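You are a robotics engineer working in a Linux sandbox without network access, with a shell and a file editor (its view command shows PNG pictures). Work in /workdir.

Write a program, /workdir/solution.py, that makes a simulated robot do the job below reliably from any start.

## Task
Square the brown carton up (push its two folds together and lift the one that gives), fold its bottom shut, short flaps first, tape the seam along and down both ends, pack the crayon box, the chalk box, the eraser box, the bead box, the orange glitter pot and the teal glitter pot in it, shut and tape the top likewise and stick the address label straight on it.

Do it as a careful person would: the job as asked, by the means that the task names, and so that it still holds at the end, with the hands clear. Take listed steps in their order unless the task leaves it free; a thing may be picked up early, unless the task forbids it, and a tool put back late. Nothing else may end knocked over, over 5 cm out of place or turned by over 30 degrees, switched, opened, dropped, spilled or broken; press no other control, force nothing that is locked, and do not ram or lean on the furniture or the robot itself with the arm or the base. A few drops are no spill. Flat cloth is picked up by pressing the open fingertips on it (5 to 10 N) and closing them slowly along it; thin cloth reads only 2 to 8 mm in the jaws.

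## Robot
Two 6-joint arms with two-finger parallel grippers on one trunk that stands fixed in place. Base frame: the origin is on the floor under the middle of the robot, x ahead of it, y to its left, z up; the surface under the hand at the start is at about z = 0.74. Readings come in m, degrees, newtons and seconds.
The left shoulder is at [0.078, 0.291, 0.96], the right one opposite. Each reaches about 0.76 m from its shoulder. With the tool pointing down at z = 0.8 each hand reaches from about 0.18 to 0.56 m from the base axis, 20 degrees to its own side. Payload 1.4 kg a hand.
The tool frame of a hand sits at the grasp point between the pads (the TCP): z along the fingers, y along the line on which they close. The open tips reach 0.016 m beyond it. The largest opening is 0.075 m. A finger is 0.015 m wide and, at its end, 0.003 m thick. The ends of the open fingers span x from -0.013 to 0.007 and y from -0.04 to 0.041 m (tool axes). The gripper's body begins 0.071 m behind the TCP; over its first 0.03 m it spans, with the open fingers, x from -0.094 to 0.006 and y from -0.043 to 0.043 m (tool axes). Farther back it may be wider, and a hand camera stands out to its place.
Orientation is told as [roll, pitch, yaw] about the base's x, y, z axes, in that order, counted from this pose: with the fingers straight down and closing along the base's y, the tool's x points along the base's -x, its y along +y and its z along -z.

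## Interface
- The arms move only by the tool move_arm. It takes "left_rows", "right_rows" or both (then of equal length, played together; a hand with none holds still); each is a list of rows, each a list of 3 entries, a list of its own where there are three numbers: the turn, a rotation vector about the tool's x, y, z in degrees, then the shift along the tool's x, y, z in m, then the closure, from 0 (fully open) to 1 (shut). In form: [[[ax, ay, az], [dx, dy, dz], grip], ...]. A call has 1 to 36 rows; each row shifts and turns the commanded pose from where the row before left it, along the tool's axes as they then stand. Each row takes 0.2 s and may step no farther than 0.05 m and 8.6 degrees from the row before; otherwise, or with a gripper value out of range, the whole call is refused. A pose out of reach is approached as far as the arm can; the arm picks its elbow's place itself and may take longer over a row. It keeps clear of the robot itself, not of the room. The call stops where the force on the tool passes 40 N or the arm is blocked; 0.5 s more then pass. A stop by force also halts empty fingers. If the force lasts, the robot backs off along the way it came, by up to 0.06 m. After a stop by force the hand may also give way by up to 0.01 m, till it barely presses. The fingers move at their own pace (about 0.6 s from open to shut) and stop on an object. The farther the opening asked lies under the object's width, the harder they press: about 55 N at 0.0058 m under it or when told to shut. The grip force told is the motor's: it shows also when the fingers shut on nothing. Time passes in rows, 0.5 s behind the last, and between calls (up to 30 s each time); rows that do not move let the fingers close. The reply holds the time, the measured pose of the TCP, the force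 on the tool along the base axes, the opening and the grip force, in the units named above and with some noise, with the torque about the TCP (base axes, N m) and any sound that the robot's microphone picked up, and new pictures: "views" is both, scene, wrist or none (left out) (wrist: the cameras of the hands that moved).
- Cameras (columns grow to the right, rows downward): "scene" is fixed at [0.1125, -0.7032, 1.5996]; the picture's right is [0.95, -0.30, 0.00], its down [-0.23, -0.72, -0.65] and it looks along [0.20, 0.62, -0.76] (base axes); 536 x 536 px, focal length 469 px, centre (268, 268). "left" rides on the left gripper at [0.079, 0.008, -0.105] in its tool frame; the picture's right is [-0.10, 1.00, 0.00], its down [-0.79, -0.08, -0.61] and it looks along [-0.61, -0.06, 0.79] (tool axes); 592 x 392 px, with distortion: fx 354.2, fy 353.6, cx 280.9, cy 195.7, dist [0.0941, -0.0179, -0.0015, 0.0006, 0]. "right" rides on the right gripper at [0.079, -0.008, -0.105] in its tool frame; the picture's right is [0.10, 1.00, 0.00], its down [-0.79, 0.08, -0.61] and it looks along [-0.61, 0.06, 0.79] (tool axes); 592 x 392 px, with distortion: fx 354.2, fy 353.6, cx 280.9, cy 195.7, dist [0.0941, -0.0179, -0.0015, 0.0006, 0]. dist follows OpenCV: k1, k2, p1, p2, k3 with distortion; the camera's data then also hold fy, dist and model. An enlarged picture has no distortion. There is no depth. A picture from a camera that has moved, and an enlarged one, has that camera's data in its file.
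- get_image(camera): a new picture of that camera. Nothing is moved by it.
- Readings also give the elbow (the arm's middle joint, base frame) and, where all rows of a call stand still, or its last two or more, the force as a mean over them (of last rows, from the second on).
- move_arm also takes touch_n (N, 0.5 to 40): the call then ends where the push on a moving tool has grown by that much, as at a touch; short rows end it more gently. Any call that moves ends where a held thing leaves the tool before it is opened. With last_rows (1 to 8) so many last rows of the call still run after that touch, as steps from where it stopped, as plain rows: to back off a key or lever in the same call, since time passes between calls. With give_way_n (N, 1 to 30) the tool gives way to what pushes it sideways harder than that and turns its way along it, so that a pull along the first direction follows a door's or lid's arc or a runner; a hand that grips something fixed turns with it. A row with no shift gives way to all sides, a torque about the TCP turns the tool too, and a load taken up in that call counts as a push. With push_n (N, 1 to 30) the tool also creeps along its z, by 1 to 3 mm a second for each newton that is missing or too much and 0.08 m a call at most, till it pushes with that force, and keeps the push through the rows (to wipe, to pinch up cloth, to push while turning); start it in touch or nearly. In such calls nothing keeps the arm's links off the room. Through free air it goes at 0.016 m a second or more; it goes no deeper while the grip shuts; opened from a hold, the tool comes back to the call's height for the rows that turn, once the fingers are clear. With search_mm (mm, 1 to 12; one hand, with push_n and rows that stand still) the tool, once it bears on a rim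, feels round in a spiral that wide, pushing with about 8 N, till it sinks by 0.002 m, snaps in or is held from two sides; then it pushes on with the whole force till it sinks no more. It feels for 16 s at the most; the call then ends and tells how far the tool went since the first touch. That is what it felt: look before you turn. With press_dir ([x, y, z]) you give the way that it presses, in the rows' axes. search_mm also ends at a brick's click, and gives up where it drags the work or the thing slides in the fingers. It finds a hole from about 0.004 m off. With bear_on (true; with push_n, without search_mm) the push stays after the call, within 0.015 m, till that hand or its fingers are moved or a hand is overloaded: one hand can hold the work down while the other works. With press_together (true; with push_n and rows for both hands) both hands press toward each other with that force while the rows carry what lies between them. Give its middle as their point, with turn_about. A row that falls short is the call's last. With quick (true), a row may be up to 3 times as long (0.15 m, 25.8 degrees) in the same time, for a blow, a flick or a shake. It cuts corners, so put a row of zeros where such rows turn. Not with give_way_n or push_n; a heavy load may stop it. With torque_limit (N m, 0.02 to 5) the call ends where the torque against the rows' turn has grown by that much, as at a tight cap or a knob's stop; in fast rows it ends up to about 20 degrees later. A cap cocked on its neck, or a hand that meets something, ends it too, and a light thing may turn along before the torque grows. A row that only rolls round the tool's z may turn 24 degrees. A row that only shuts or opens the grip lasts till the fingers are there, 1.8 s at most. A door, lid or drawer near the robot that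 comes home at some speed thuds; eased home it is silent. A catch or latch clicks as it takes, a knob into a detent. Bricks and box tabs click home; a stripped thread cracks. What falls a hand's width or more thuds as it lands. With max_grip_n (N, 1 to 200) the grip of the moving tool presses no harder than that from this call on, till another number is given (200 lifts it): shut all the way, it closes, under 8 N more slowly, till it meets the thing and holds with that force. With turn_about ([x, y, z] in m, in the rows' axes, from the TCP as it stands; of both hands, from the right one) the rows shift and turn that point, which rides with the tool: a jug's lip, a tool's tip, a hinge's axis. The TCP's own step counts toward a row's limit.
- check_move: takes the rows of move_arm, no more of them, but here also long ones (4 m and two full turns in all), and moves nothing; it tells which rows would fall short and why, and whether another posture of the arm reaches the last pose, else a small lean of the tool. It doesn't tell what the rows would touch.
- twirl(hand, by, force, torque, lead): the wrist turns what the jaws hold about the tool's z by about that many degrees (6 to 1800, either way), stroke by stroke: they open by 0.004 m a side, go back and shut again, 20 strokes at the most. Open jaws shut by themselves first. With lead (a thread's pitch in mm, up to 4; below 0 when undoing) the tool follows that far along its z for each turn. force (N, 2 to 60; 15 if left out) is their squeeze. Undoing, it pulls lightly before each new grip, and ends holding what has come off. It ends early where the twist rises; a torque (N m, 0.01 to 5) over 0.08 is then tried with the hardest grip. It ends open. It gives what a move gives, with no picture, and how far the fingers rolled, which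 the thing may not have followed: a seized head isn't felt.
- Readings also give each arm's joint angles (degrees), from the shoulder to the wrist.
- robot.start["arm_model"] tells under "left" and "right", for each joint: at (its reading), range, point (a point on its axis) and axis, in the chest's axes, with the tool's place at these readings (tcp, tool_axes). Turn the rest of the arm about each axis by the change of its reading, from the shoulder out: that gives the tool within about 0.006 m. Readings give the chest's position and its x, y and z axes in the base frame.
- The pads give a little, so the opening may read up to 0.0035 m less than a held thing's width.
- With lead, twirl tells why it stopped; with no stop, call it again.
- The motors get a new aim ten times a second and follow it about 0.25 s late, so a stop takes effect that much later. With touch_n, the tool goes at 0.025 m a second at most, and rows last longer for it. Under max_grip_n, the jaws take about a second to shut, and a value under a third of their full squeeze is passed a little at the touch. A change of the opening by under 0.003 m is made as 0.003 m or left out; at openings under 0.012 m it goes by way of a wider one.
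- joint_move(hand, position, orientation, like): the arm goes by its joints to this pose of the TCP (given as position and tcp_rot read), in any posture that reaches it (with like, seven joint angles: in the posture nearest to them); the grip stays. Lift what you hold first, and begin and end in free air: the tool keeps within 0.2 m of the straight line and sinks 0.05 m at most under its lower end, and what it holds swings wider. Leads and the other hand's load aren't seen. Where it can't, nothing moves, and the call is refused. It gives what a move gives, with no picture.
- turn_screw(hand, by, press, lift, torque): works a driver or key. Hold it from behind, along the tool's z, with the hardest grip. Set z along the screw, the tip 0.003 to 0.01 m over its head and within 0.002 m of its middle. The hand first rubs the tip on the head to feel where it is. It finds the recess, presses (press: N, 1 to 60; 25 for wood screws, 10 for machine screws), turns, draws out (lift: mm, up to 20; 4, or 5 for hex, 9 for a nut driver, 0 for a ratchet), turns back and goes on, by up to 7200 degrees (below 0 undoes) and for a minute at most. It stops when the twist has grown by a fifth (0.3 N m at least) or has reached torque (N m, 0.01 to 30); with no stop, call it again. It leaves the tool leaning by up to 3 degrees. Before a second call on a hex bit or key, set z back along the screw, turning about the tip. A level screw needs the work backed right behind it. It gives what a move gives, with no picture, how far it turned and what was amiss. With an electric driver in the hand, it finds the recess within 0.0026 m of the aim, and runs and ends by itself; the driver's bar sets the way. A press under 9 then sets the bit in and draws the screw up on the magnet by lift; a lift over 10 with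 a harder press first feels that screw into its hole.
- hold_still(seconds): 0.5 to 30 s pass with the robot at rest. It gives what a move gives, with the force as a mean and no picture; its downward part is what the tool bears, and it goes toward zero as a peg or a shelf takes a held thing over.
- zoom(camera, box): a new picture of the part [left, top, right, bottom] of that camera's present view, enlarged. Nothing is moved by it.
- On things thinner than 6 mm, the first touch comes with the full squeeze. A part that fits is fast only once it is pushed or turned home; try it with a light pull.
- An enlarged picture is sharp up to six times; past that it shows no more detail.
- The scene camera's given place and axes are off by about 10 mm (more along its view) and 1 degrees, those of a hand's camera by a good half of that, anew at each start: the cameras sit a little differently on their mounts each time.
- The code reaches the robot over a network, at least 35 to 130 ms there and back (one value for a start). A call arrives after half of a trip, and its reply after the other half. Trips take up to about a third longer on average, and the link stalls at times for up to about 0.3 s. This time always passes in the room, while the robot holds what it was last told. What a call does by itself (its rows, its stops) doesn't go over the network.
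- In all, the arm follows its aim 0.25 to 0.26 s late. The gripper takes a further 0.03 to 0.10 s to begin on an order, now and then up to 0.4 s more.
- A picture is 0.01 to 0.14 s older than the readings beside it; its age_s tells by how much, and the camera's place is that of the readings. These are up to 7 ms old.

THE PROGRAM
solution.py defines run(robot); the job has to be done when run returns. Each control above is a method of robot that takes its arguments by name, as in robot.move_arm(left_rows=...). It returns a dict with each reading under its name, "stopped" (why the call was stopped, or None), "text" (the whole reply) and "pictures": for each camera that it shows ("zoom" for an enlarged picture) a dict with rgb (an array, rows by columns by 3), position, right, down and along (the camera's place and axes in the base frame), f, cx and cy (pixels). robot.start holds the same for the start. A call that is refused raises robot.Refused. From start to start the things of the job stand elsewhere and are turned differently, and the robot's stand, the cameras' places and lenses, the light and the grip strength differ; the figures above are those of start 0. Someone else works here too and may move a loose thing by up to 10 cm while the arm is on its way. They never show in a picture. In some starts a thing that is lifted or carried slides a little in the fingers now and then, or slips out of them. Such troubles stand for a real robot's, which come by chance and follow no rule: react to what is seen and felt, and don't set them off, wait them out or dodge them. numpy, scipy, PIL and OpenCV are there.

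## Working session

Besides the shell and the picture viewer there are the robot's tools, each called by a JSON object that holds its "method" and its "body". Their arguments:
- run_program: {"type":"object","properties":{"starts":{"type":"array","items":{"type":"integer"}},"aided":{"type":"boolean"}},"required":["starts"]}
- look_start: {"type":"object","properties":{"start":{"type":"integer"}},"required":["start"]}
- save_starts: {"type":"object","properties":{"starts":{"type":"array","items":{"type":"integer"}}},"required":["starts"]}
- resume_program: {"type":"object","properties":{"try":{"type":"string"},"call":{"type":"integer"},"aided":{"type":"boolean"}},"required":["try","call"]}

Start 0 reads:
clock: 0.0
left_position: [0.2916, 0.1639, 1.0061]
left_tcp_rot: [-0.5, -0.6, -0.8]
left_wrist_force: [-0.4, -0.7, 0.6]
left_ft_torque: [0.0, -0.01, 0.03]
left_gripper_width: 0.075
left_grip_force: 0.0
left_joint angles: [26.3, 7.3, 0.0, 90.8, 81.2, 89.8, 25.5]
left_elbow: [0.108, 0.276, 1.2221]
right_position: [0.268, -0.0504, 0.954]
right_tcp_rot: [0.1, -0.8, 1.1]
right_wrist_force: [0.3, -0.1, 0.7]
right_ft_torque: [0.0, -0.03, 0.02]
right_gripper_width: 0.075
right_grip_force: 0.1
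right_joint angles: [45.1, 17.9, 0.0, 89.6, 71.9, 90.5, 43.9]
right_elbow: [0.1311, -0.228, 1.211]
chest position: [-0.0, -0.0002, 0.96]
chest axes: [[1.0, 0.0, 0.0], [0.0, 1.0, 0.0], [0.0, 0.0, 1.0]]
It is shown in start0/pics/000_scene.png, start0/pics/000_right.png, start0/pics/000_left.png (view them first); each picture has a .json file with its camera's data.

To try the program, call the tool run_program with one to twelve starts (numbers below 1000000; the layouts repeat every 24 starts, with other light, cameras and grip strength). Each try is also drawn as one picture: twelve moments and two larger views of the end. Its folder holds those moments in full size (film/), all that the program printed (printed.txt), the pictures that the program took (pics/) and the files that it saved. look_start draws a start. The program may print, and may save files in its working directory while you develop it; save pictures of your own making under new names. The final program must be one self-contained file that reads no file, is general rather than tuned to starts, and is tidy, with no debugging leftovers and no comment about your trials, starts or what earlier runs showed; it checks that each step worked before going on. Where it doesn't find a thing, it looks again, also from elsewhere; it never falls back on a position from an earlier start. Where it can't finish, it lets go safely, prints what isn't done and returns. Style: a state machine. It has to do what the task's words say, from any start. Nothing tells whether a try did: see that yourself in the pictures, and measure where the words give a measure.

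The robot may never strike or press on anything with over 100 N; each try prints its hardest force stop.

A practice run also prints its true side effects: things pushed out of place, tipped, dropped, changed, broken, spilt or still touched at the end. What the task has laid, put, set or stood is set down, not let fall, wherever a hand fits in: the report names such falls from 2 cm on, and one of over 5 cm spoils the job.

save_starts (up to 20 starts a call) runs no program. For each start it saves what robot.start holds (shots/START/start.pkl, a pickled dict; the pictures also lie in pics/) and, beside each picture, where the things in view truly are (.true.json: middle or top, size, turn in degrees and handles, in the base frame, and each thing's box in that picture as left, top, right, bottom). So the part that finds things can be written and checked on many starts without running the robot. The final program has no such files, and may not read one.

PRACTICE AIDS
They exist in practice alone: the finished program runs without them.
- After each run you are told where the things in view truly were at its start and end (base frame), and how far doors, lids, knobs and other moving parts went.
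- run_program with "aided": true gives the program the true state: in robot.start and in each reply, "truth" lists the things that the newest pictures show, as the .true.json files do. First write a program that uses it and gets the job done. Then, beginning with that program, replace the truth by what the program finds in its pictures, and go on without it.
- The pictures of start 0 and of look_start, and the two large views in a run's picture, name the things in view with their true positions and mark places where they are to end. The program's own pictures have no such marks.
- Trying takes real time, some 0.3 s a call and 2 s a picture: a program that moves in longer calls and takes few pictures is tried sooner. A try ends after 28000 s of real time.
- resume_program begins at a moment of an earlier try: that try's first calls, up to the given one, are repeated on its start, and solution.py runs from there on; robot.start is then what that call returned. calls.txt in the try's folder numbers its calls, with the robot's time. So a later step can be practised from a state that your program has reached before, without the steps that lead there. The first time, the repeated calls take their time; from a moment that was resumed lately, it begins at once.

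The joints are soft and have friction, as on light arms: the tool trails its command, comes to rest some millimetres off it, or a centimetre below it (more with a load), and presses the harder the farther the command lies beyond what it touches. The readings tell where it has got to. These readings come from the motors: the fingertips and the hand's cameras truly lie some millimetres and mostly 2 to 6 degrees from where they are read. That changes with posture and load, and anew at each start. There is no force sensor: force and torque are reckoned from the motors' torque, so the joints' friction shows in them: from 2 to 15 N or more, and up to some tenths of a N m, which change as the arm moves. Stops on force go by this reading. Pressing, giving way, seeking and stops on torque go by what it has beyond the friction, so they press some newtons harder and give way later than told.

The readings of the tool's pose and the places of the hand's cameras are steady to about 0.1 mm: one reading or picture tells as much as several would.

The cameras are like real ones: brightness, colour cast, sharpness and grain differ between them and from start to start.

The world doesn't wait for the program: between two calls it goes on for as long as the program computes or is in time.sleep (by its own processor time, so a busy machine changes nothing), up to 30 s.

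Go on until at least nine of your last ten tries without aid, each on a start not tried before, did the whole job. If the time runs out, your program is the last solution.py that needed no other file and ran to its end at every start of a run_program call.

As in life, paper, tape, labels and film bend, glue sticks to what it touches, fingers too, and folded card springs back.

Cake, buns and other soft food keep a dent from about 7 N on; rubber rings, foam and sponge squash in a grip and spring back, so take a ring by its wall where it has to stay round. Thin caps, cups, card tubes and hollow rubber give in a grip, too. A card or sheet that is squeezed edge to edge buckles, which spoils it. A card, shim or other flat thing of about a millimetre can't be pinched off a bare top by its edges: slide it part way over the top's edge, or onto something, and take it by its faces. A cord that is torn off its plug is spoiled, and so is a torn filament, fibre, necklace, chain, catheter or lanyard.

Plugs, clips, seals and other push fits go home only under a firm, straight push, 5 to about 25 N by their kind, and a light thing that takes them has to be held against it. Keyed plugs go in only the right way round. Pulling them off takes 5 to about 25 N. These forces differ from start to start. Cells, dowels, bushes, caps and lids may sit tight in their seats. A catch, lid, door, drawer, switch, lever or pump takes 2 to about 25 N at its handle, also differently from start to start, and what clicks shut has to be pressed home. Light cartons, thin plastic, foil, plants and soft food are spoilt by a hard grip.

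```bash
cd /workdir; ls -laR . | head -50; cat start0/pics/*.json; nproc; free -g; python3 -c "import cv2, numpy, scipy; print(cv2.__version__, numpy.__version__, scipy.__version__)"
```

```text
.:
total 16
drwxr-xr-x  4 agent agent 4096 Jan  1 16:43 .
drwxr-xr-x 22 root  root  4096 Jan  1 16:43 ..
drwxr-xr-x  2 agent agent 4096 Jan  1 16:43 pics
drwxr-xr-x  3 agent agent 4096 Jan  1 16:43 start0

./pics:
total 8
drwxr-xr-x 2 agent agent 4096 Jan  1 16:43 .
drwxr-xr-x 4 agent agent 4096 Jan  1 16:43 ..

./start0:
total 12
drwxr-xr-x 3 agent agent 4096 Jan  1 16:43 .
drwxr-xr-x 4 agent agent 4096 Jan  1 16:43 ..
drwxr-xr-x 2 agent agent 4096 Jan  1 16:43 pics

./start0/pics:
total 1068
drwxr-xr-x 2 agent agent   4096 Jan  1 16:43 .
drwxr-xr-x 3 agent agent   4096 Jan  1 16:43 ..
-rw-r--r-- 1 agent agent    279 Jan  1  1970 000_left.json
-rw-r--r-- 1 agent agent 298744 Jan  1  1970 000_left.png
-rw-r--r-- 1 agent agent    277 Jan  1  1970 000_right.json
-rw-r--r-- 1 agent agent 364360 Jan  1  1970 000_right.png
-rw-r--r-- 1 agent agent    198 Jan  1  1970 000_scene.json
-rw-r--r-- 1 agent agent 407216 Jan  1  1970 000_scene.png
{"position": [0.2107, 0.1737, 1.1103], "right": [0.1111, 0.9938, -0.0067], "down": [0.7789, -0.0829, 0.6216], "along": [0.6172, -0.0741, -0.7833], "f": 354.2, "cx": 280.9, "cy": 195.7, "fy": 353.6, "dist": [0.0941, -0.0179, -0.0015, 0.0006, 0], "model": "radial", "age_s": 0.031}{"position": [0.187, -0.0601, 1.0566], "right": [-0.1172, 0.9931, 0.0005], "down": [0.7765, 0.0913, 0.6235], "along": [0.6191, 0.0735, -0.7819], "f": 354.2, "cx": 280.9, "cy": 195.7, "fy": 353.6, "dist": [0.0941, -0.0179, -0.0015, 0.0006, 0], "model": "radial", "age_s": 0.028}{"position": [0.1125, -0.7032, 1.5996], "right": [0.9524, -0.305, 0.0], "down": [-0.2305, -0.7197, -0.6549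], "along": [0.1998, 0.6237, -0.7557], "f": 469.3, "cx": 268.0, "cy": 268.0, "age_s": 0.039}2
               total        used        free      shared  buff/cache   available
Mem:               3           0           3           0           0           3
Swap:              0           0           0
4.12.0 2.3.5 1.16.1
```

View /workdir/start0/pics/000_scene.png

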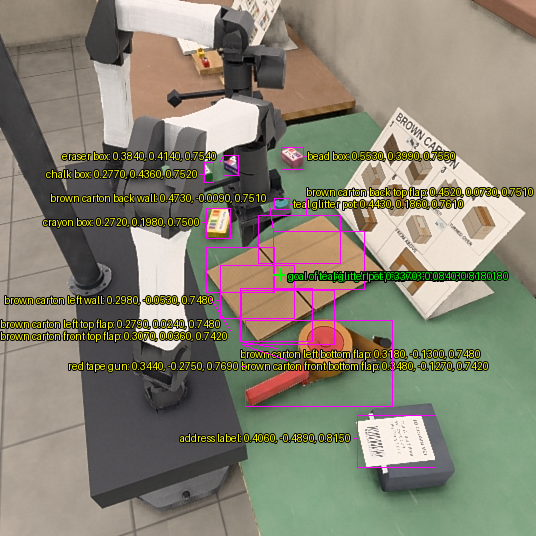

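View /workdir/start0/pics/000_right.png

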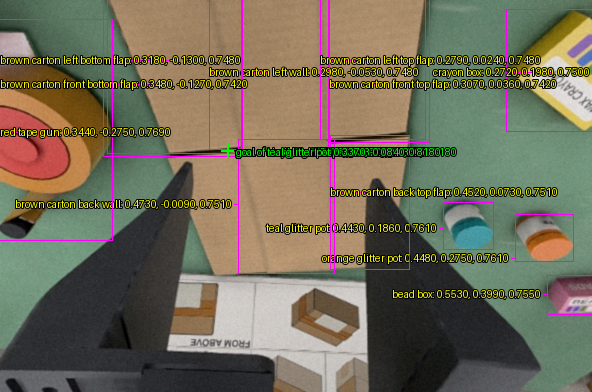

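View /workdir/start0/pics/000_left.png

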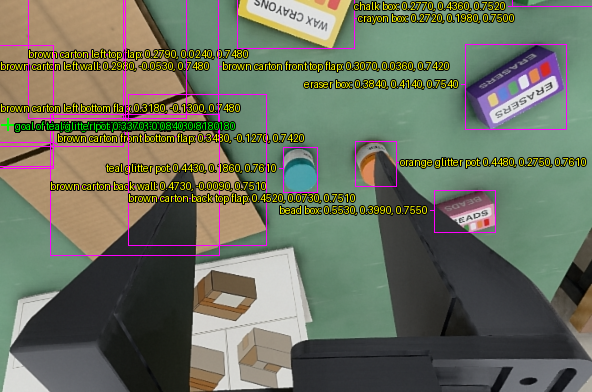

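{"method": "save_starts", "body": {"starts": [0,1,2,3,4,5,6,7,8,9,10,11]}}

```text
shots/0: start.pkl, pics/000_scene.true.json, pics/000_right.true.json, pics/000_left.true.json
shots/1: start.pkl, pics/000_scene.true.json, pics/000_right.true.json, pics/000_left.true.json
shots/2: start.pkl, pics/000_scene.true.json, pics/000_right.true.json, pics/000_left.true.json
shots/3: start.pkl, pics/000_scene.true.json, pics/000_right.true.json, pics/000_left.true.json
shots/4: start.pkl, pics/000_scene.true.json, pics/000_right.true.json, pics/000_left.true.json
shots/5: start.pkl, pics/000_scene.true.json, pics/000_right.true.json, pics/000_left.true.json
shots/6: start.pkl, pics/000_scene.true.json, pics/000_right.true.json, pics/000_left.true.json
shots/7: start.pkl, pics/000_scene.true.json, pics/000_right.true.json, pics/000_left.true.json
shots/8: start.pkl, pics/000_scene.true.json, pics/000_right.true.json, pics/000_left.true.json
shots/9: start.pkl, pics/000_scene.true.json, pics/000_right.true.json, pics/000_left.true.json
shots/10: start.pkl, pics/000_scene.true.json, pics/000_right.true.json, pics/000_left.true.json
shots/11: start.pkl, pics/000_scene.true.json, pics/000_right.true.json, pics/000_left.true.json
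```

```bash
cd /workdir; ls -la shots/0 shots/0/pics; cat shots/0/pics/000_scene.true.json; echo; python3 -c "
import pickle
d=pickle.load(open('shots/0/start.pkl','rb'))
for k,v in d.items():
    if k=='pictures':
        for c,p in v.items(): print(c,{a:(b if a!='rgb' else b.shape) for a,b in p.items()})
    else: print(k,':',v)
"
```

```text
shots/0:
total 2220
drwxr-xr-x  3 agent agent    4096 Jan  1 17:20 .
drwxr-xr-x 14 agent agent    4096 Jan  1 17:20 ..
drwxr-xr-x  2 agent agent    4096 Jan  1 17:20 pics
-rw-r--r--  1 agent agent 2259134 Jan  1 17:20 start.pkl

shots/0/pics:
total 1060
drwxr-xr-x 2 agent agent   4096 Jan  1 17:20 .
drwxr-xr-x 3 agent agent   4096 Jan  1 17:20 ..
-rw-r--r-- 1 agent agent    279 Jan  1  1970 000_left.json
-rw-r--r-- 1 agent agent 284644 Jan  1  1970 000_left.png
-rw-r--r-- 1 agent agent   3192 Jan  1  1970 000_left.true.json
-rw-r--r-- 1 agent agent    277 Jan  1  1970 000_right.json
-rw-r--r-- 1 agent agent 364603 Jan  1  1970 000_right.png
-rw-r--r-- 1 agent agent   3170 Jan  1  1970 000_right.true.json
-rw-r--r-- 1 agent agent    198 Jan  1  1970 000_scene.json
-rw-r--r-- 1 agent agent 396616 Jan  1  1970 000_scene.png
-rw-r--r-- 1 agent agent   3234 Jan  1  1970 000_scene.true.json
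{"time_s": 0.0, "things": [{"name": "crayon box", "centre": [0.272, 0.198, 0.75], "size": [0.092, 0.052, 0.02], "yaw": -115.0, "tilt": 0, "foot_top_z": [0.74, 0.76], "box": [206, 208, 230, 238]}, {"name": "brown carton inside", "top": [0.337, -0.084, 0.818], "size": [0.198, 0.138], "yaw": 14.0}, {"name": "chalk box", "centre": [0.277, 0.436, 0.752], "size": [0.084, 0.044, 0.024], "yaw": -82.0, "tilt": 0, "foot_top_z": [0.74, 0.764], "box": [204, 162, 213, 182]}, {"name": "eraser box", "centre": [0.384, 0.414, 0.754], "size": [0.07, 0.045, 0.028], "yaw": -60.0, "tilt": 0, "foot_top_z": [0.74, 0.768], "box": [223, 155, 238, 175]}, {"name": "bead box", "centre": [0.553, 0.399, 0.755], "size": [0.06, 0.04, 0.03], "yaw": 106.0, "tilt": 0, "foot_top_z": [0.74, 0.77], "box": [281, 147, 303, 169]}, {"name": "orange glitter pot", "centre": [0.448, 0.275, 0.761], "size": [0.038, 0.038, 0.042], "yaw": -117.0, "tilt": 0, "foot_top_z": [0.74, 0.782]}, {"name": "teal glitter pot", "centre": [0.443, 0.186, 0.761], "size": [0.038, 0.038, 0.042], "yaw": -160.0, "tilt": 0, "foot_top_z": [0.74, 0.782], "box": [274, 198, 289, 209]}, {"name": "address label", "centre": [0.406, -0.489, 0.815], "size": [0.076, 0.114, 0.0], "yaw": -103.0, "tilt": 0, "foot_top_z": [0.814, 0.816], "box": [357, 415, 435, 467]}, {"name": "brown carton left wall", "centre": [0.298, -0.053, 0.748], "moves": "turns", "axis": [0.25, -0.97, 0.0], "pivot": [0.371, -0.035, 0.749], "now": 2.0, "shut_open": [90.0, 0.0], "box": [220, 265, 294, 318]}, {"name": "brown carton left top flap", "centre": [0.279, 0.024, 0.748], "handles": [[0.271, 0.053, 0.748]], "moves": "turns", "axis": [-0.97, -0.25, -0.03], "pivot": [0.288, -0.013, 0.748], "now": 0.0, "shut_open": [90.0, 0.0], "box": [206, 247, 273, 292]}, {"name": "brown carton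 left bottom flap", "centre": [0.318, -0.13, 0.748], "handles": [[0.349, -0.153, 0.749]], "moves": "turns", "axis": [0.97, 0.25, 0.03], "pivot": [0.309, -0.093, 0.748], "now": 0.0, "shut_open": [90.0, 0.0], "box": [240, 288, 312, 341]}, {"name": "brown carton front top flap", "centre": [0.307, 0.036, 0.742], "handles": [[0.3, 0.065, 0.742]], "moves": "turns", "axis": [0.97, 0.25, 0.0], "pivot": [0.316, -0.001, 0.742], "now": 0.0, "shut_open": [90.0, 0.0], "box": [206, 247, 274, 292]}, {"name": "brown carton front bottom flap", "centre": [0.348, -0.127, 0.742], "handles": [[0.323, -0.164, 0.742]], "moves": "turns", "axis": [-0.97, -0.25, 0.0], "pivot": [0.339, -0.09, 0.742], "now": 0.0, "shut_open": [90.0, 0.0], "box": [241, 290, 334, 344]}, {"name": "brown carton back wall", "centre": [0.473, -0.009, 0.751], "moves": "turns", "axis": [0.25, -0.97, 0.0], "pivot": [0.575, 0.017, 0.749], "now": 178.0, "shut_open": [90.0, 0.0], "box": [273, 231, 364, 289]}, {"name": "brown carton back top flap", "centre": [0.452, 0.073, 0.751], "handles": [[0.445, 0.101, 0.751]], "moves": "turns", "axis": [-0.97, -0.25, 0.0], "pivot": [0.462, 0.036, 0.751], "now": 0.0, "shut_open": [90.0, 0.0], "box": [258, 215, 340, 263]}, {"name": "red tape gun", "centre": [0.344, -0.275, 0.769], "size": [0.307, 0.125, 0.058], "yaw": 9.0, "tilt": 0, "foot_top_z": [0.74, 0.798], "handles": [[0.255, -0.307, 0.769]], "box": [245, 320, 392, 406]}]}
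stopped : None
text : clock: 0.0
left_position: [0.2916, 0.1639, 1.0061]
left_tcp_rot: [-0.5, -0.6, -0.8]
left_wrist_force: [-0.4, -0.7, 0.6]
left_ft_torque: [0.0, -0.01, 0.03]
left_gripper_width: 0.075
left_grip_force: 0.0
left_joint angles: [26.3, 7.3, 0.0, 90.8, 81.2, 89.8, 25.5]
left_elbow: [0.108, 0.276, 1.2221]
right_position: [0.268, -0.0504, 0.954]
right_tcp_rot: [0.1, -0.8, 1.1]
right_wrist_force: [0.3, -0.1, 0.7]
right_ft_torque: [0.0, -0.03, 0.02]
right_gripper_width: 0.075
right_grip_force: 0.1
right_joint angles: [45.1, 17.9, 0.0, 89.6, 71.9, 90.5, 43.9]
right_elbow: [0.1311, -0.228, 1.211]
chest position: [-0.0, -0.0002, 0.96]
chest axes: [[1.0, 0.0, 0.0], [0.0, 1.0, 0.0], [0.0, 0.0, 1.0]]
clock : 0.0
left_position : [0.2916, 0.1639, 1.0061]
left_tcp_rot : [-0.5, -0.6, -0.8]
left_wrist_force : [-0.4, -0.7, 0.6]
left_ft_torque : [0.0, -0.01, 0.03]
left_gripper_width : 0.075
left_grip_force : 0.0
left_joint angles : [26.3, 7.3, 0.0, 90.8, 81.2, 89.8, 25.5]
left_elbow : [0.108, 0.276, 1.2221]
right_position : [0.268, -0.0504, 0.954]
right_tcp_rot : [0.1, -0.8, 1.1]
right_wrist_force : [0.3, -0.1, 0.7]
right_ft_torque : [0.0, -0.03, 0.02]
right_gripper_width : 0.075
right_grip_force : 0.1
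right_joint angles : [45.1, 17.9, 0.0, 89.6, 71.9, 90.5, 43.9]
right_elbow : [0.1311, -0.228, 1.211]
chest position : [-0.0, -0.0002, 0.96]
chest axes : [[1.0, 0.0, 0.0], [0.0, 1.0, 0.0], [0.0, 0.0, 1.0]]
scene {'position': array([ 0.1125, -0.7032,  1.5996]), 'right': array([ 0.9524, -0.305 ,  0.    ]), 'down': array([-0.2305, -0.7197, -0.6549]), 'along': array([ 0.1998,  0.6237, -0.7557]), 'f': 469.3, 'cx': 268.0, 'cy': 268.0, 'age_s': 0.039, 'rgb': (536, 536, 3)}
right {'position': array([ 0.187 , -0.0601,  1.0566]), 'right': array([-1.172e-01,  9.931e-01,  5.000e-04]), 'down': array([0.7765, 0.0913, 0.6235]), 'along': array([ 0.6191,  0.0735, -0.7819]), 'f': 354.2, 'cx': 280.9, 'cy': 195.7, 'fy': 353.6, 'dist': array([ 0.0941, -0.0179, -0.0015,  0.0006,  0.    ]), 'model': 'radial', 'age_s': 0.028, 'rgb': (392, 592, 3)}
left {'position': array([0.2107, 0.1737, 1.1103]), 'right': array([ 0.1111,  0.9938, -0.0067]), 'down': array([ 0.7789, -0.0829,  0.6216]), 'along': array([ 0.6172, -0.0741, -0.7833]), 'f': 354.2, 'cx': 280.9, 'cy': 195.7, 'fy': 353.6, 'dist': array([ 0.0941, -0.0179, -0.0015,  0.0006,  0.    ]), 'model': 'radial', 'age_s': 0.031, 'rgb': (392, 592, 3)}
arm_model : {'left': {'at': [26.28, 7.28, 0.0, 90.79, 81.17, 89.82, 25.51], 'range': [[-148.0, 173.0], [-88.0, 118.0], [0.0, 0.0], [2.0, 175.0], [-88.0, 88.0], [2.0, 178.0], [-118.0, 118.0]], 'point': [[0.06, 0.3, -0.0409], [0.0779, 0.2911, 0.0], [0.0779, 0.2911, 0.0], [0.1079, 0.2763, 0.2619], [0.333, 0.1652, 0.2869], [0.3693, 0.1473, 0.2134], [0.3342, 0.1645, 0.1776]], 'axis': [[0.0, 0.0, -1.0], [0.4428, 0.8966, 0.0], [0.0, 0.0, 0.0], [0.4428, 0.8966, 0.0], [0.4428, 0.8966, 0.0], [0.8965, -0.4428, 0.0133], [-0.0105, 0.0087, 0.9999]], 'slides': [False, False, False, False, False, False, False], 'tcp': [0.2916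, 0.1639, 0.0462], 'tool_axes': [[-0.9999, 0.0135, -0.0106], [0.0136, 0.9999, -0.0085], [0.0105, -0.0087, -0.9999]]}, 'right': {'at': [45.08, 17.87, 0.0, 89.61, 71.91, 90.48, 43.94], 'range': [[-148.0, 173.0], [-88.0, 118.0], [0.0, 0.0], [2.0, 175.0], [-88.0, 88.0], [2.0, 178.0], [-118.0, 118.0]], 'point': [[0.06, -0.3, -0.0409], [0.0741, -0.2858, 0.0], [0.0741, -0.2858, 0.0], [0.1313, -0.2285, 0.2513], [0.3091, -0.0502, 0.2349], [0.3375, -0.0217, 0.1613], [0.3101, -0.0496, 0.1256]], 'axis': [[0.0, 0.0, 1.0], [-0.7081, 0.7061, 0.0], [0.0, 0.0, 0.0], [-0.7081, 0.7061, 0.0], [-0.7081, 0.7061, 0.0], [-0.7061, -0.708, -0.0106], [0.0134, 0.0016, -0.9999]], 'slides': [False, False, False, False, False, False, False], 'tcp': [0.2679, -0.0503, -0.006], 'tool_axes': [[-0.9997, -0.0198, -0.0134], [-0.0198, 0.9998, 0.0013], [0.0134, 0.0016, -0.9999]]}}
```

{"method": "save_starts", "body": {"starts": [12,13,14,15,16,17,18,19,20,21,22,23]}}

```text
shots/12: start.pkl, pics/000_scene.true.json, pics/000_right.true.json, pics/000_left.true.json
shots/13: start.pkl, pics/000_scene.true.json, pics/000_right.true.json, pics/000_left.true.json
shots/14: start.pkl, pics/000_scene.true.json, pics/000_right.true.json, pics/000_left.true.json
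shots/15: start.pkl, pics/000_scene.true.json, pics/000_right.true.json, pics/000_left.true.json
shots/16: start.pkl, pics/000_scene.true.json, pics/000_right.true.json, pics/000_left.true.json
shots/17: start.pkl, pics/000_scene.true.json, pics/000_right.true.json, pics/000_left.true.json
shots/18: start.pkl, pics/000_scene.true.json, pics/000_right.true.json, pics/000_left.true.json
shots/19: start.pkl, pics/000_scene.true.json, pics/000_right.true.json, pics/000_left.true.json
shots/20: start.pkl, pics/000_scene.true.json, pics/000_right.true.json, pics/000_left.true.json
shots/21: start.pkl, pics/000_scene.true.json, pics/000_right.true.json, pics/000_left.true.json
shots/22: start.pkl, pics/000_scene.true.json, pics/000_right.true.json, pics/000_left.true.json
shots/23: start.pkl, pics/000_scene.true.json, pics/000_right.true.json, pics/000_left.true.json
```

```bash
cd /workdir; mkdir -p tmp; python3 -c "
from PIL import Image
import numpy as np
for g in range(4):
    W=Image.new('RGB',(536*3,536*2))
    for i in range(6):
        s=g*6+i
        W.paste(Image.open(f'shots/{s}/pics/000_scene.png'),((i%3)*536,(i//3)*536))
    W.save(f'tmp/scenes{g}.png')
"
python3 -c "
import json
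for s in range(24):
    T={}
    for c in ['scene','left','right']:
        for t in json.load(open(f'shots/{s}/pics/000_{c}.true.json'))['things']:
            T[t['name']]=t
    print('---',s)
    for n,t in T.items():
        if 'flap' in n: continue
        print('  ',n,t.get('centre',t.get('top')),t.get('size'),t.get('yaw'),t.get('pivot',''),t.get('axis',''),t.get('handles',''))
"
```

```text
--- 0
   crayon box [0.272, 0.198, 0.75] [0.092, 0.052, 0.02] -115.0   
   brown carton inside [0.337, -0.084, 0.818] [0.198, 0.138] 14.0   
   chalk box [0.277, 0.436, 0.752] [0.084, 0.044, 0.024] -82.0   
   eraser box [0.384, 0.414, 0.754] [0.07, 0.045, 0.028] -60.0   
   bead box [0.553, 0.399, 0.755] [0.06, 0.04, 0.03] 106.0   
   orange glitter pot [0.448, 0.275, 0.761] [0.038, 0.038, 0.042] -117.0   
   teal glitter pot [0.443, 0.186, 0.761] [0.038, 0.038, 0.042] -160.0   
   address label [0.406, -0.489, 0.815] [0.076, 0.114, 0.0] -103.0   
   brown carton left wall [0.298, -0.053, 0.748] None None [0.371, -0.035, 0.749] [0.25, -0.97, 0.0] 
   brown carton back wall [0.473, -0.009, 0.751] None None [0.575, 0.017, 0.749] [0.25, -0.97, 0.0] 
   red tape gun [0.344, -0.275, 0.769] [0.307, 0.125, 0.058] 9.0   [[0.255, -0.307, 0.769]]
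--- 1
   brown carton [0.44, 0.002, 0.742] [0.21, 0.091, 0.004] -26.0   
   crayon box [0.404, 0.368, 0.75] [0.092, 0.052, 0.02] -170.0   
   brown carton inside [0.423, -0.033, 0.818] [0.198, 0.138] -26.0   
   chalk box [0.745, 0.254, 0.752] [0.084, 0.044, 0.024] -130.0   
   eraser box [0.515, 0.347, 0.754] [0.07, 0.045, 0.028] -71.0   
   bead box [0.466, 0.203, 0.755] [0.06, 0.04, 0.03] 23.0   
   orange glitter pot [0.365, 0.236, 0.761] [0.038, 0.038, 0.042] -97.0   
   teal glitter pot [0.307, 0.358, 0.761] [0.038, 0.038, 0.042] 37.0   
   address label [0.484, -0.483, 0.815] [0.076, 0.114, 0.0] -86.0   
   brown carton left wall [0.413, 0.016, 0.748] None None [0.48, -0.017, 0.749] [-0.44, -0.9, 0.0] 
   red tape gun [0.483, -0.25, 0.769] [0.307, 0.125, 0.058] -2.0   [[0.388, -0.264, 0.769]]
--- 2
   brown carton [0.333, 0.212, 0.742] [0.21, 0.091, 0.004] -61.0   
   crayon box [0.295, 0.417, 0.75] [0.092, 0.052, 0.02] -59.0   
   brown carton inside [0.299, 0.193, 0.818] [0.198, 0.138] -61.0   
   chalk box [0.506, 0.414, 0.752] [0.084, 0.044, 0.024] 155.0   
   eraser box [0.546, 0.533, 0.754] [0.07, 0.045, 0.028] 162.0   
   bead box [0.392, 0.407, 0.755] [0.06, 0.04, 0.03] -84.0   
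   orange glitter pot [0.451, 0.524, 0.761] [0.038, 0.038, 0.042] 104.0   
   teal glitter pot [0.529, 0.222, 0.761] [0.038, 0.038, 0.042] -93.0   
   address label [0.281, -0.347, 0.815] [0.076, 0.114, 0.0] -81.0   
   brown carton left wall [0.319, 0.238, 0.748] None None [0.355, 0.173, 0.749] [-0.88, -0.48, 0.0] 
   brown carton back wall [0.405, 0.08, 0.751] None None [0.456, -0.012, 0.749] [-0.88, -0.48, 0.0] 
--- 3
   brown carton [0.416, 0.185, 0.742] [0.21, 0.091, 0.004] -70.0   
   crayon box [0.687, 0.099, 0.75] [0.092, 0.052, 0.02] -153.0   
   brown carton inside [0.379, 0.172, 0.818] [0.198, 0.138] -70.0   
   chalk box [0.492, 0.379, 0.752] [0.084, 0.044, 0.024] 105.0   
   eraser box [0.6, 0.267, 0.754] [0.07, 0.045, 0.028] -89.0   
   bead box [0.58, 0.488, 0.755] [0.06, 0.04, 0.03] -28.0   
   orange glitter pot [0.698, 0.299, 0.761] [0.038, 0.038, 0.042] 99.0   
   teal glitter pot [0.648, 0.37, 0.761] [0.038, 0.038, 0.042] 71.0   
   address label [0.546, -0.38, 0.815] [0.076, 0.114, 0.0] -65.0   
   brown carton left wall [0.406, 0.214, 0.748] None None [0.432, 0.143, 0.749] [-0.94, -0.35, 0.0] 
   brown carton back wall [0.468, 0.045, 0.751] None None [0.504, -0.054, 0.749] [-0.94, -0.35, 0.0] 
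--- 4
   brown carton [0.461, 0.031, 0.742] [0.21, 0.091, 0.004] -108.0   
   crayon box [0.526, 0.485, 0.75] [0.092, 0.052, 0.02] -61.0   
   brown carton inside [0.423, 0.043, 0.818] [0.198, 0.138] -108.0   
   chalk box [0.666, 0.34, 0.752] [0.084, 0.044, 0.024] -46.0   
   eraser box [0.505, 0.237, 0.754] [0.07, 0.045, 0.028] -136.0   
   bead box [0.605, 0.2, 0.755] [0.06, 0.04, 0.03] 74.0   
   orange glitter pot [0.409, 0.222, 0.761] [0.038, 0.038, 0.042] -4.0   
   teal glitter pot [0.52, 0.334, 0.761] [0.038, 0.038, 0.042] 72.0   
   address label [0.372, -0.466, 0.815] [0.076, 0.114, 0.0] -71.0   
   brown carton back wall [0.415, -0.112, 0.751] None None [0.382, -0.212, 0.749] [-0.95, 0.31, 0.0] 
   brown carton left wall [0.47, 0.059, 0.748] None None [0.447, -0.012, 0.749] [-0.95, 0.31, 0.0] 
--- 5
   brown carton [0.463, 0.15, 0.742] [0.21, 0.091, 0.004] -110.0   
   crayon box [0.489, 0.375, 0.75] [0.092, 0.052, 0.02] 166.0   
   brown carton inside [0.425, 0.164, 0.818] [0.198, 0.138] -110.0   
   chalk box [0.501, 0.574, 0.752] [0.084, 0.044, 0.024] 168.0   
   eraser box [0.637, 0.462, 0.754] [0.07, 0.045, 0.028] 22.0   
   bead box [0.387, 0.498, 0.755] [0.06, 0.04, 0.03] 129.0   
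   orange glitter pot [0.613, 0.331, 0.761] [0.038, 0.038, 0.042] 131.0   
   teal glitter pot [0.723, 0.272, 0.761] [0.038, 0.038, 0.042] 57.0   
   address label [0.466, -0.358, 0.815] [0.076, 0.114, 0.0] -74.0   
   brown carton back wall [0.412, 0.009, 0.751] None None [0.376, -0.089, 0.749] [-0.94, 0.34, 0.0] 
   brown carton left wall [0.473, 0.179, 0.748] None None [0.447, 0.108, 0.749] [-0.94, 0.34, 0.0] 
--- 6
   brown carton [0.4, 0.12, 0.742] [0.21, 0.091, 0.004] -90.0   
   crayon box [0.315, 0.31, 0.75] [0.092, 0.052, 0.02] -4.0   
   brown carton inside [0.36, 0.12, 0.818] [0.198, 0.138] -90.0   
   chalk box [0.52, 0.449, 0.752] [0.084, 0.044, 0.024] -116.0   
   eraser box [0.616, 0.301, 0.754] [0.07, 0.045, 0.028] 153.0   
   bead box [0.433, 0.464, 0.755] [0.06, 0.04, 0.03] 103.0   
   orange glitter pot [0.578, 0.014, 0.761] [0.038, 0.038, 0.042] -41.0   
   teal glitter pot [0.522, 0.315, 0.761] [0.038, 0.038, 0.042] 156.0   
   address label [0.375, -0.375, 0.815] [0.076, 0.114, 0.0] -90.0   
   brown carton back wall [0.4, -0.03, 0.751] None None [0.4, -0.135, 0.749] [-1.0, 0.0, 0.0] 
   brown carton left wall [0.4, 0.15, 0.748] None None [0.4, 0.075, 0.749] [-1.0, 0.0, 0.0] 
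--- 7
   brown carton [0.514, 0.111, 0.742] [0.21, 0.091, 0.004] -87.0   
   crayon box [0.58, 0.316, 0.75] [0.092, 0.052, 0.02] 96.0   
   brown carton inside [0.475, 0.109, 0.819] [0.198, 0.138] -87.0   
   chalk box [0.539, 0.462, 0.752] [0.084, 0.044, 0.024] -57.0   
   eraser box [0.657, 0.217, 0.754] [0.07, 0.045, 0.028] -85.0   
   bead box [0.454, 0.309, 0.755] [0.06, 0.04, 0.03] 95.0   
   orange glitter pot [0.365, 0.376, 0.761] [0.038, 0.038, 0.042] -142.0   
   teal glitter pot [0.731, 0.396, 0.761] [0.038, 0.038, 0.042] 64.0   
   address label [0.458, -0.418, 0.815] [0.076, 0.114, 0.0] -70.0   
   brown carton left wall [0.513, 0.141, 0.748] None None [0.517, 0.066, 0.749] [-1.0, -0.06, 0.0] 
   brown carton back wall [0.523, -0.039, 0.751] None None [0.529, -0.143, 0.749] [-1.0, -0.06, 0.0] 
--- 8
   crayon box [0.407, 0.329, 0.75] [0.092, 0.052, 0.02] -93.0   
   brown carton inside [0.475, 0.133, 0.818] [0.198, 0.138] -102.0   
   chalk box [0.358, 0.453, 0.752] [0.084, 0.044, 0.024] 54.0   
   eraser box [0.524, 0.337, 0.754] [0.07, 0.045, 0.028] -59.0   
   bead box [0.617, 0.458, 0.755] [0.06, 0.04, 0.03] -94.0   
   orange glitter pot [0.727, 0.28, 0.761] [0.038, 0.038, 0.042] 168.0   
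   teal glitter pot [0.449, 0.427, 0.761] [0.038, 0.038, 0.042] -35.0   
   address label [0.516, -0.416, 0.815] [0.076, 0.114, 0.0] -100.0   
   brown carton back wall [0.482, -0.022, 0.751] None None [0.46, -0.125, 0.749] [-0.98, 0.21, 0.0] 
   brown carton left wall [0.52, 0.154, 0.748] None None [0.504, 0.081, 0.749] [-0.98, 0.21, 0.0] 
--- 9
   crayon box [0.312, 0.285, 0.75] [0.092, 0.052, 0.02] -48.0   
   brown carton inside [0.435, 0.182, 0.818] [0.198, 0.138] -114.0   
   chalk box [0.359, 0.392, 0.752] [0.084, 0.044, 0.024] 163.0   
   eraser box [0.479, 0.35, 0.754] [0.07, 0.045, 0.028] -1.0   
   bead box [0.451, 0.453, 0.755] [0.06, 0.04, 0.03] 99.0   
   orange glitter pot [0.652, 0.13, 0.761] [0.038, 0.038, 0.042] -167.0   
   teal glitter pot [0.654, 0.313, 0.761] [0.038, 0.038, 0.042] -139.0   
   address label [0.345, -0.392, 0.815] [0.076, 0.114, 0.0] -108.0   
   brown carton right wall [0.399, 0.001, 0.744] None None [0.429, 0.07, 0.743] [-0.92, 0.4, 0.0] 
   brown carton back wall [0.411, 0.029, 0.751] None None [0.369, -0.068, 0.749] [-0.92, 0.4, 0.0] 
   brown carton left wall [0.483, 0.194, 0.748] None None [0.453, 0.125, 0.749] [-0.92, 0.4, 0.0] 
--- 10
   brown carton [0.479, -0.036, 0.742] [0.21, 0.091, 0.004] -124.0   
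   crayon box [0.583, 0.32, 0.75] [0.092, 0.052, 0.02] 55.0   
   brown carton inside [0.446, -0.015, 0.818] [0.198, 0.138] -124.0   
   chalk box [0.424, 0.419, 0.752] [0.084, 0.044, 0.024] -169.0   
   eraser box [0.308, 0.052, 0.754] [0.07, 0.045, 0.028] 178.0   
   bead box [0.37, 0.155, 0.755] [0.06, 0.04, 0.03] 73.0   
   orange glitter pot [0.582, 0.17, 0.761] [0.038, 0.038, 0.042] 123.0   
   teal glitter pot [0.346, 0.318, 0.761] [0.038, 0.038, 0.042] 37.0   
   address label [0.411, -0.507, 0.815] [0.076, 0.114, 0.0] -78.0   
   brown carton back wall [0.396, -0.161, 0.751] None None [0.338, -0.249, 0.749] [-0.83, 0.55, 0.0] 
   brown carton left wall [0.495, -0.011, 0.748] None None [0.454, -0.074, 0.749] [-0.83, 0.55, 0.0] 
--- 11
   brown carton [0.503, 0.026, 0.742] [0.21, 0.091, 0.004] -91.0   
   crayon box [0.52, 0.219, 0.75] [0.092, 0.052, 0.02] -169.0   
   brown carton inside [0.463, 0.026, 0.818] [0.198, 0.138] -91.0   
   chalk box [0.577, 0.345, 0.752] [0.084, 0.044, 0.024] 80.0   
   eraser box [0.742, 0.299, 0.754] [0.07, 0.045, 0.028] -5.0   
   bead box [0.739, 0.138, 0.755] [0.06, 0.04, 0.03] -77.0   
   orange glitter pot [0.4, 0.392, 0.761] [0.038, 0.038, 0.042] 123.0   
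   teal glitter pot [0.654, 0.186, 0.761] [0.038, 0.038, 0.042] 140.0   
   address label [0.608, -0.517, 0.815] [0.076, 0.114, 0.0] -61.0   
   brown carton back wall [0.5, -0.124, 0.751] None None [0.499, -0.229, 0.749] [-1.0, 0.02, 0.0] 
   brown carton left wall [0.503, 0.056, 0.748] None None [0.502, -0.019, 0.749] [-1.0, 0.02, 0.0] 
--- 12
   brown carton [0.397, 0.204, 0.742] [0.21, 0.091, 0.004] -90.0   
   crayon box [0.587, 0.189, 0.75] [0.092, 0.052, 0.02] 38.0   
   brown carton inside [0.357, 0.204, 0.818] [0.198, 0.138] -90.0   
   chalk box [0.353, 0.5, 0.752] [0.084, 0.044, 0.024] 122.0   
   eraser box [0.683, 0.383, 0.754] [0.07, 0.045, 0.028] 34.0   
   bead box [0.46, 0.548, 0.755] [0.06, 0.04, 0.03] -141.0   
   orange glitter pot [0.454, 0.361, 0.761] [0.038, 0.038, 0.042] 73.0   
   teal glitter pot [0.462, 0.461, 0.761] [0.038, 0.038, 0.042] 142.0   
   address label [0.425, -0.325, 0.815] [0.076, 0.114, 0.0] -90.0   
   brown carton back wall [0.398, 0.054, 0.751] None None [0.399, -0.051, 0.749] [-1.0, -0.01, 0.0] 
   brown carton left wall [0.397, 0.234, 0.748] None None [0.397, 0.159, 0.749] [-1.0, -0.01, 0.0] 
   red tape gun [0.464, -0.186, 0.769] [0.307, 0.125, 0.058] 2.0   [[0.371, -0.207, 0.769]]
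--- 13
   brown carton [0.331, 0.075, 0.742] [0.21, 0.091, 0.004] -94.0   
   crayon box [0.349, 0.303, 0.75] [0.092, 0.052, 0.02] 105.0   
   brown carton inside [0.291, 0.078, 0.818] [0.198, 0.138] -94.0   
   chalk box [0.313, 0.417, 0.752] [0.084, 0.044, 0.024] -86.0   
   eraser box [0.564, 0.011, 0.754] [0.07, 0.045, 0.028] -62.0   
   bead box [0.547, 0.367, 0.755] [0.06, 0.04, 0.03] 167.0   
   orange glitter pot [0.501, 0.132, 0.761] [0.038, 0.038, 0.042] 25.0   
   teal glitter pot [0.561, 0.277, 0.761] [0.038, 0.038, 0.042] 93.0   
   address label [0.401, -0.456, 0.815] [0.076, 0.114, 0.0] -65.0   
   brown carton back wall [0.319, -0.074, 0.751] None None [0.311, -0.179, 0.749] [-1.0, 0.08, 0.0] 
   brown carton left wall [0.333, 0.105, 0.748] None None [0.327, 0.031, 0.749] [-1.0, 0.08, 0.0] 
--- 14
   brown carton [0.458, 0.111, 0.742] [0.21, 0.091, 0.004] -97.0   
   crayon box [0.397, 0.357, 0.75] [0.092, 0.052, 0.02] -139.0   
   brown carton inside [0.419, 0.116, 0.818] [0.198, 0.138] -97.0   
   chalk box [0.515, 0.395, 0.752] [0.084, 0.044, 0.024] -133.0   
   eraser box [0.652, 0.281, 0.754] [0.07, 0.045, 0.028] -88.0   
   bead box [0.668, 0.488, 0.755] [0.06, 0.04, 0.03] 157.0   
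   orange glitter pot [0.612, 0.379, 0.761] [0.038, 0.038, 0.042] -89.0   
   teal glitter pot [0.458, 0.507, 0.761] [0.038, 0.038, 0.042] 27.0   
   address label [0.58, -0.406, 0.815] [0.076, 0.114, 0.0] -89.0   
   brown carton back wall [0.44, -0.037, 0.751] None None [0.427, -0.142, 0.749] [-0.99, 0.12, 0.0] 
   brown carton left wall [0.462, 0.141, 0.748] None None [0.453, 0.067, 0.749] [-0.99, 0.12, 0.0] 
--- 15
   brown carton [0.486, 0.097, 0.742] [0.21, 0.091, 0.004] -68.0   
   crayon box [0.431, 0.292, 0.75] [0.092, 0.052, 0.02] 148.0   
   brown carton inside [0.449, 0.082, 0.818] [0.198, 0.138] -68.0   
   chalk box [0.42, 0.403, 0.752] [0.084, 0.044, 0.024] 29.0   
   eraser box [0.698, 0.063, 0.754] [0.07, 0.045, 0.028] -58.0   
   bead box [0.679, 0.424, 0.755] [0.06, 0.04, 0.03] -85.0   
   orange glitter pot [0.713, 0.181, 0.761] [0.038, 0.038, 0.042] -163.0   
   teal glitter pot [0.614, 0.332, 0.761] [0.038, 0.038, 0.042] 126.0   
   address label [0.467, -0.446, 0.815] [0.076, 0.114, 0.0] -110.0   
   brown carton back wall [0.543, -0.041, 0.751] None None [0.583, -0.138, 0.749] [-0.92, -0.38, 0.0] 
   brown carton left wall [0.474, 0.125, 0.748] None None [0.503, 0.056, 0.749] [-0.92, -0.38, 0.0] 
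   red tape gun [0.527, -0.244, 0.769] [0.307, 0.125, 0.058] 1.0   [[0.434, -0.262, 0.769]]
--- 16
   brown carton [0.345, 0.017, 0.742] [0.21, 0.091, 0.004] -96.0   
   crayon box [0.506, 0.321, 0.75] [0.092, 0.052, 0.02] 95.0   
   brown carton inside [0.305, 0.022, 0.818] [0.198, 0.138] -96.0   
   chalk box [0.357, 0.242, 0.752] [0.084, 0.044, 0.024] 77.0   
   eraser box [0.561, 0.165, 0.754] [0.07, 0.045, 0.028] -72.0   
   orange glitter pot [0.463, 0.174, 0.761] [0.038, 0.038, 0.042] -20.0   
   teal glitter pot [0.28, 0.187, 0.761] [0.038, 0.038, 0.042] 75.0   
   address label [0.312, -0.519, 0.815] [0.076, 0.114, 0.0] -82.0   
   brown carton back wall [0.328, -0.132, 0.751] None None [0.317, -0.236, 0.749] [-0.99, 0.11, 0.0] 
   brown carton left wall [0.348, 0.047, 0.748] None None [0.34, -0.027, 0.749] [-0.99, 0.11, 0.0] 
--- 17
   brown carton [0.477, 0.149, 0.742] [0.21, 0.091, 0.004] -80.0   
   crayon box [0.633, 0.484, 0.75] [0.092, 0.052, 0.02] -71.0   
   brown carton inside [0.438, 0.142, 0.818] [0.198, 0.138] -80.0   
   chalk box [0.479, 0.43, 0.752] [0.084, 0.044, 0.024] 157.0   
   eraser box [0.731, 0.28, 0.754] [0.07, 0.045, 0.028] -61.0   
   bead box [0.498, 0.554, 0.755] [0.06, 0.04, 0.03] 47.0   
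   orange glitter pot [0.759, 0.502, 0.761] [0.038, 0.038, 0.042] -142.0   
   teal glitter pot [0.58, 0.362, 0.761] [0.038, 0.038, 0.042] -72.0   
   address label [0.518, -0.378, 0.815] [0.076, 0.114, 0.0] -65.0   
   brown carton back wall [0.504, 0.001, 0.751] None None [0.523, -0.102, 0.749] [-0.98, -0.18, 0.0] 
   brown carton left wall [0.472, 0.178, 0.748] None None [0.485, 0.104, 0.749] [-0.98, -0.18, 0.0] 
--- 18
   brown carton [0.464, 0.15, 0.742] [0.21, 0.091, 0.004] -8.0   
   crayon box [0.468, 0.338, 0.75] [0.092, 0.052, 0.02] -11.0   
   brown carton inside [0.458, 0.111, 0.818] [0.198, 0.138] -8.0   
   chalk box [0.468, 0.459, 0.752] [0.084, 0.044, 0.024] -4.0   
   eraser box [0.6, 0.408, 0.754] [0.07, 0.045, 0.028] 75.0   
   bead box [0.555, 0.532, 0.755] [0.06, 0.04, 0.03] -163.0   
   orange glitter pot [0.695, 0.482, 0.761] [0.038, 0.038, 0.042] -119.0   
   teal glitter pot [0.341, 0.496, 0.761] [0.038, 0.038, 0.042] -155.0   
   address label [0.447, -0.364, 0.815] [0.076, 0.114, 0.0] -122.0   
   brown carton left wall [0.434, 0.154, 0.748] None None [0.508, 0.144, 0.749] [-0.14, -0.99, 0.0] 
   brown carton back wall [0.612, 0.129, 0.751] None None [0.716, 0.114, 0.749] [-0.14, -0.99, 0.0] 
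--- 19
   brown carton [0.299, 0.06, 0.742] [0.21, 0.091, 0.004] -102.0   
   crayon box [0.571, 0.185, 0.75] [0.092, 0.052, 0.02] -163.0   
   brown carton inside [0.26, 0.068, 0.818] [0.198, 0.138] -102.0   
   chalk box [0.303, 0.452, 0.752] [0.084, 0.044, 0.024] 83.0   
   eraser box [0.232, 0.358, 0.754] [0.07, 0.045, 0.028] -86.0   
   bead box [0.559, 0.298, 0.755] [0.06, 0.04, 0.03] -127.0   
   orange glitter pot [0.32, 0.214, 0.761] [0.038, 0.038, 0.042] -156.0   
   teal glitter pot [0.424, 0.188, 0.761] [0.038, 0.038, 0.042] -176.0   
   address label [0.435, -0.432, 0.815] [0.076, 0.114, 0.0] -104.0   
   brown carton left wall [0.305, 0.09, 0.748] None None [0.29, 0.016, 0.749] [-0.98, 0.2, 0.0] 
   brown carton back wall [0.269, -0.087, 0.751] None None [0.248, -0.19, 0.749] [-0.98, 0.2, 0.0] 
--- 20
   brown carton [0.449, 0.183, 0.742] [0.21, 0.091, 0.004] -94.0   
   crayon box [0.656, 0.129, 0.75] [0.092, 0.052, 0.02] -149.0   
   brown carton inside [0.41, 0.186, 0.818] [0.198, 0.138] -94.0   
   chalk box [0.447, 0.497, 0.752] [0.084, 0.044, 0.024] 168.0   
   eraser box [0.711, 0.475, 0.754] [0.07, 0.045, 0.028] 12.0   
   bead box [0.717, 0.337, 0.755] [0.06, 0.04, 0.03] -44.0   
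   orange glitter pot [0.597, 0.428, 0.761] [0.038, 0.038, 0.042] 89.0   
   teal glitter pot [0.428, 0.37, 0.761] [0.038, 0.038, 0.042] -137.0   
   address label [0.55, -0.353, 0.815] [0.076, 0.114, 0.0] -74.0   
   brown carton back wall [0.439, 0.033, 0.751] None None [0.431, -0.071, 0.749] [-1.0, 0.07, 0.0] 
   brown carton left wall [0.451, 0.213, 0.748] None None [0.446, 0.138, 0.749] [-1.0, 0.07, 0.0] 
   red tape gun [0.478, -0.164, 0.769] [0.307, 0.125, 0.058] 2.0   [[0.385, -0.185, 0.769]]
--- 21
   brown carton [0.468, 0.076, 0.742] [0.21, 0.091, 0.004] -69.0   
   crayon box [0.48, 0.329, 0.75] [0.092, 0.052, 0.02] -127.0   
   brown carton inside [0.431, 0.062, 0.818] [0.198, 0.138] -69.0   
   chalk box [0.35, 0.299, 0.752] [0.084, 0.044, 0.024] 71.0   
   eraser box [0.38, 0.424, 0.754] [0.07, 0.045, 0.028] -1.0   
   bead box [0.481, 0.427, 0.755] [0.06, 0.04, 0.03] -170.0   
   orange glitter pot [0.632, 0.346, 0.761] [0.038, 0.038, 0.042] 46.0   
   teal glitter pot [0.661, 0.439, 0.761] [0.038, 0.038, 0.042] -41.0   
   address label [0.44, -0.421, 0.815] [0.076, 0.114, 0.0] -94.0   
   brown carton left wall [0.457, 0.104, 0.748] None None [0.484, 0.034, 0.749] [-0.93, -0.36, 0.0] 
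   brown carton back wall [0.522, -0.064, 0.751] None None [0.559, -0.162, 0.749] [-0.93, -0.36, 0.0] 
--- 22
   brown carton [0.411, 0.023, 0.742] [0.21, 0.091, 0.004] -109.0   
   crayon box [0.459, 0.219, 0.75] [0.092, 0.052, 0.02] 38.0   
   brown carton inside [0.374, 0.036, 0.818] [0.198, 0.138] -109.0   
   chalk box [0.29, 0.252, 0.752] [0.084, 0.044, 0.024] 98.0   
   eraser box [0.62, -0.012, 0.754] [0.07, 0.045, 0.028] -28.0   
   bead box [0.423, 0.423, 0.755] [0.06, 0.04, 0.03] -64.0   
   orange glitter pot [0.586, 0.153, 0.761] [0.038, 0.038, 0.042] 126.0   
   teal glitter pot [0.464, 0.338, 0.761] [0.038, 0.038, 0.042] -162.0   
   address label [0.481, -0.508, 0.815] [0.076, 0.114, 0.0] -113.0   
   label feeder [0.505, -0.518, 0.777] [0.12, 0.118, 0.075] -113.0   
   red tape gun [0.443, -0.322, 0.769] [0.307, 0.125, 0.058] 15.0   [[0.358, -0.363, 0.769]]
   brown carton left wall [0.421, 0.052, 0.748] None None [0.397, -0.019, 0.749] [-0.95, 0.32, 0.0] 
--- 23
   brown carton [0.396, 0.118, 0.742] [0.21, 0.091, 0.004] -117.0   
   crayon box [0.343, 0.309, 0.75] [0.092, 0.052, 0.02] -21.0   
   brown carton inside [0.361, 0.137, 0.818] [0.198, 0.138] -117.0   
   chalk box [0.306, 0.458, 0.752] [0.084, 0.044, 0.024] -102.0   
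   eraser box [0.476, 0.301, 0.754] [0.07, 0.045, 0.028] -12.0   
   bead box [0.549, 0.515, 0.755] [0.06, 0.04, 0.03] -74.0   
   orange glitter pot [0.482, 0.408, 0.761] [0.038, 0.038, 0.042] 38.0   
   teal glitter pot [0.68, 0.425, 0.761] [0.038, 0.038, 0.042] -162.0   
   address label [0.438, -0.362, 0.815] [0.076, 0.114, 0.0] -81.0   
   brown carton back wall [0.327, -0.015, 0.751] None None [0.279, -0.108, 0.749] [-0.89, 0.46, 0.0] 
   brown carton left wall [0.41, 0.145, 0.748] None None [0.376, 0.079, 0.749] [-0.89, 0.46, 0.0] 
```

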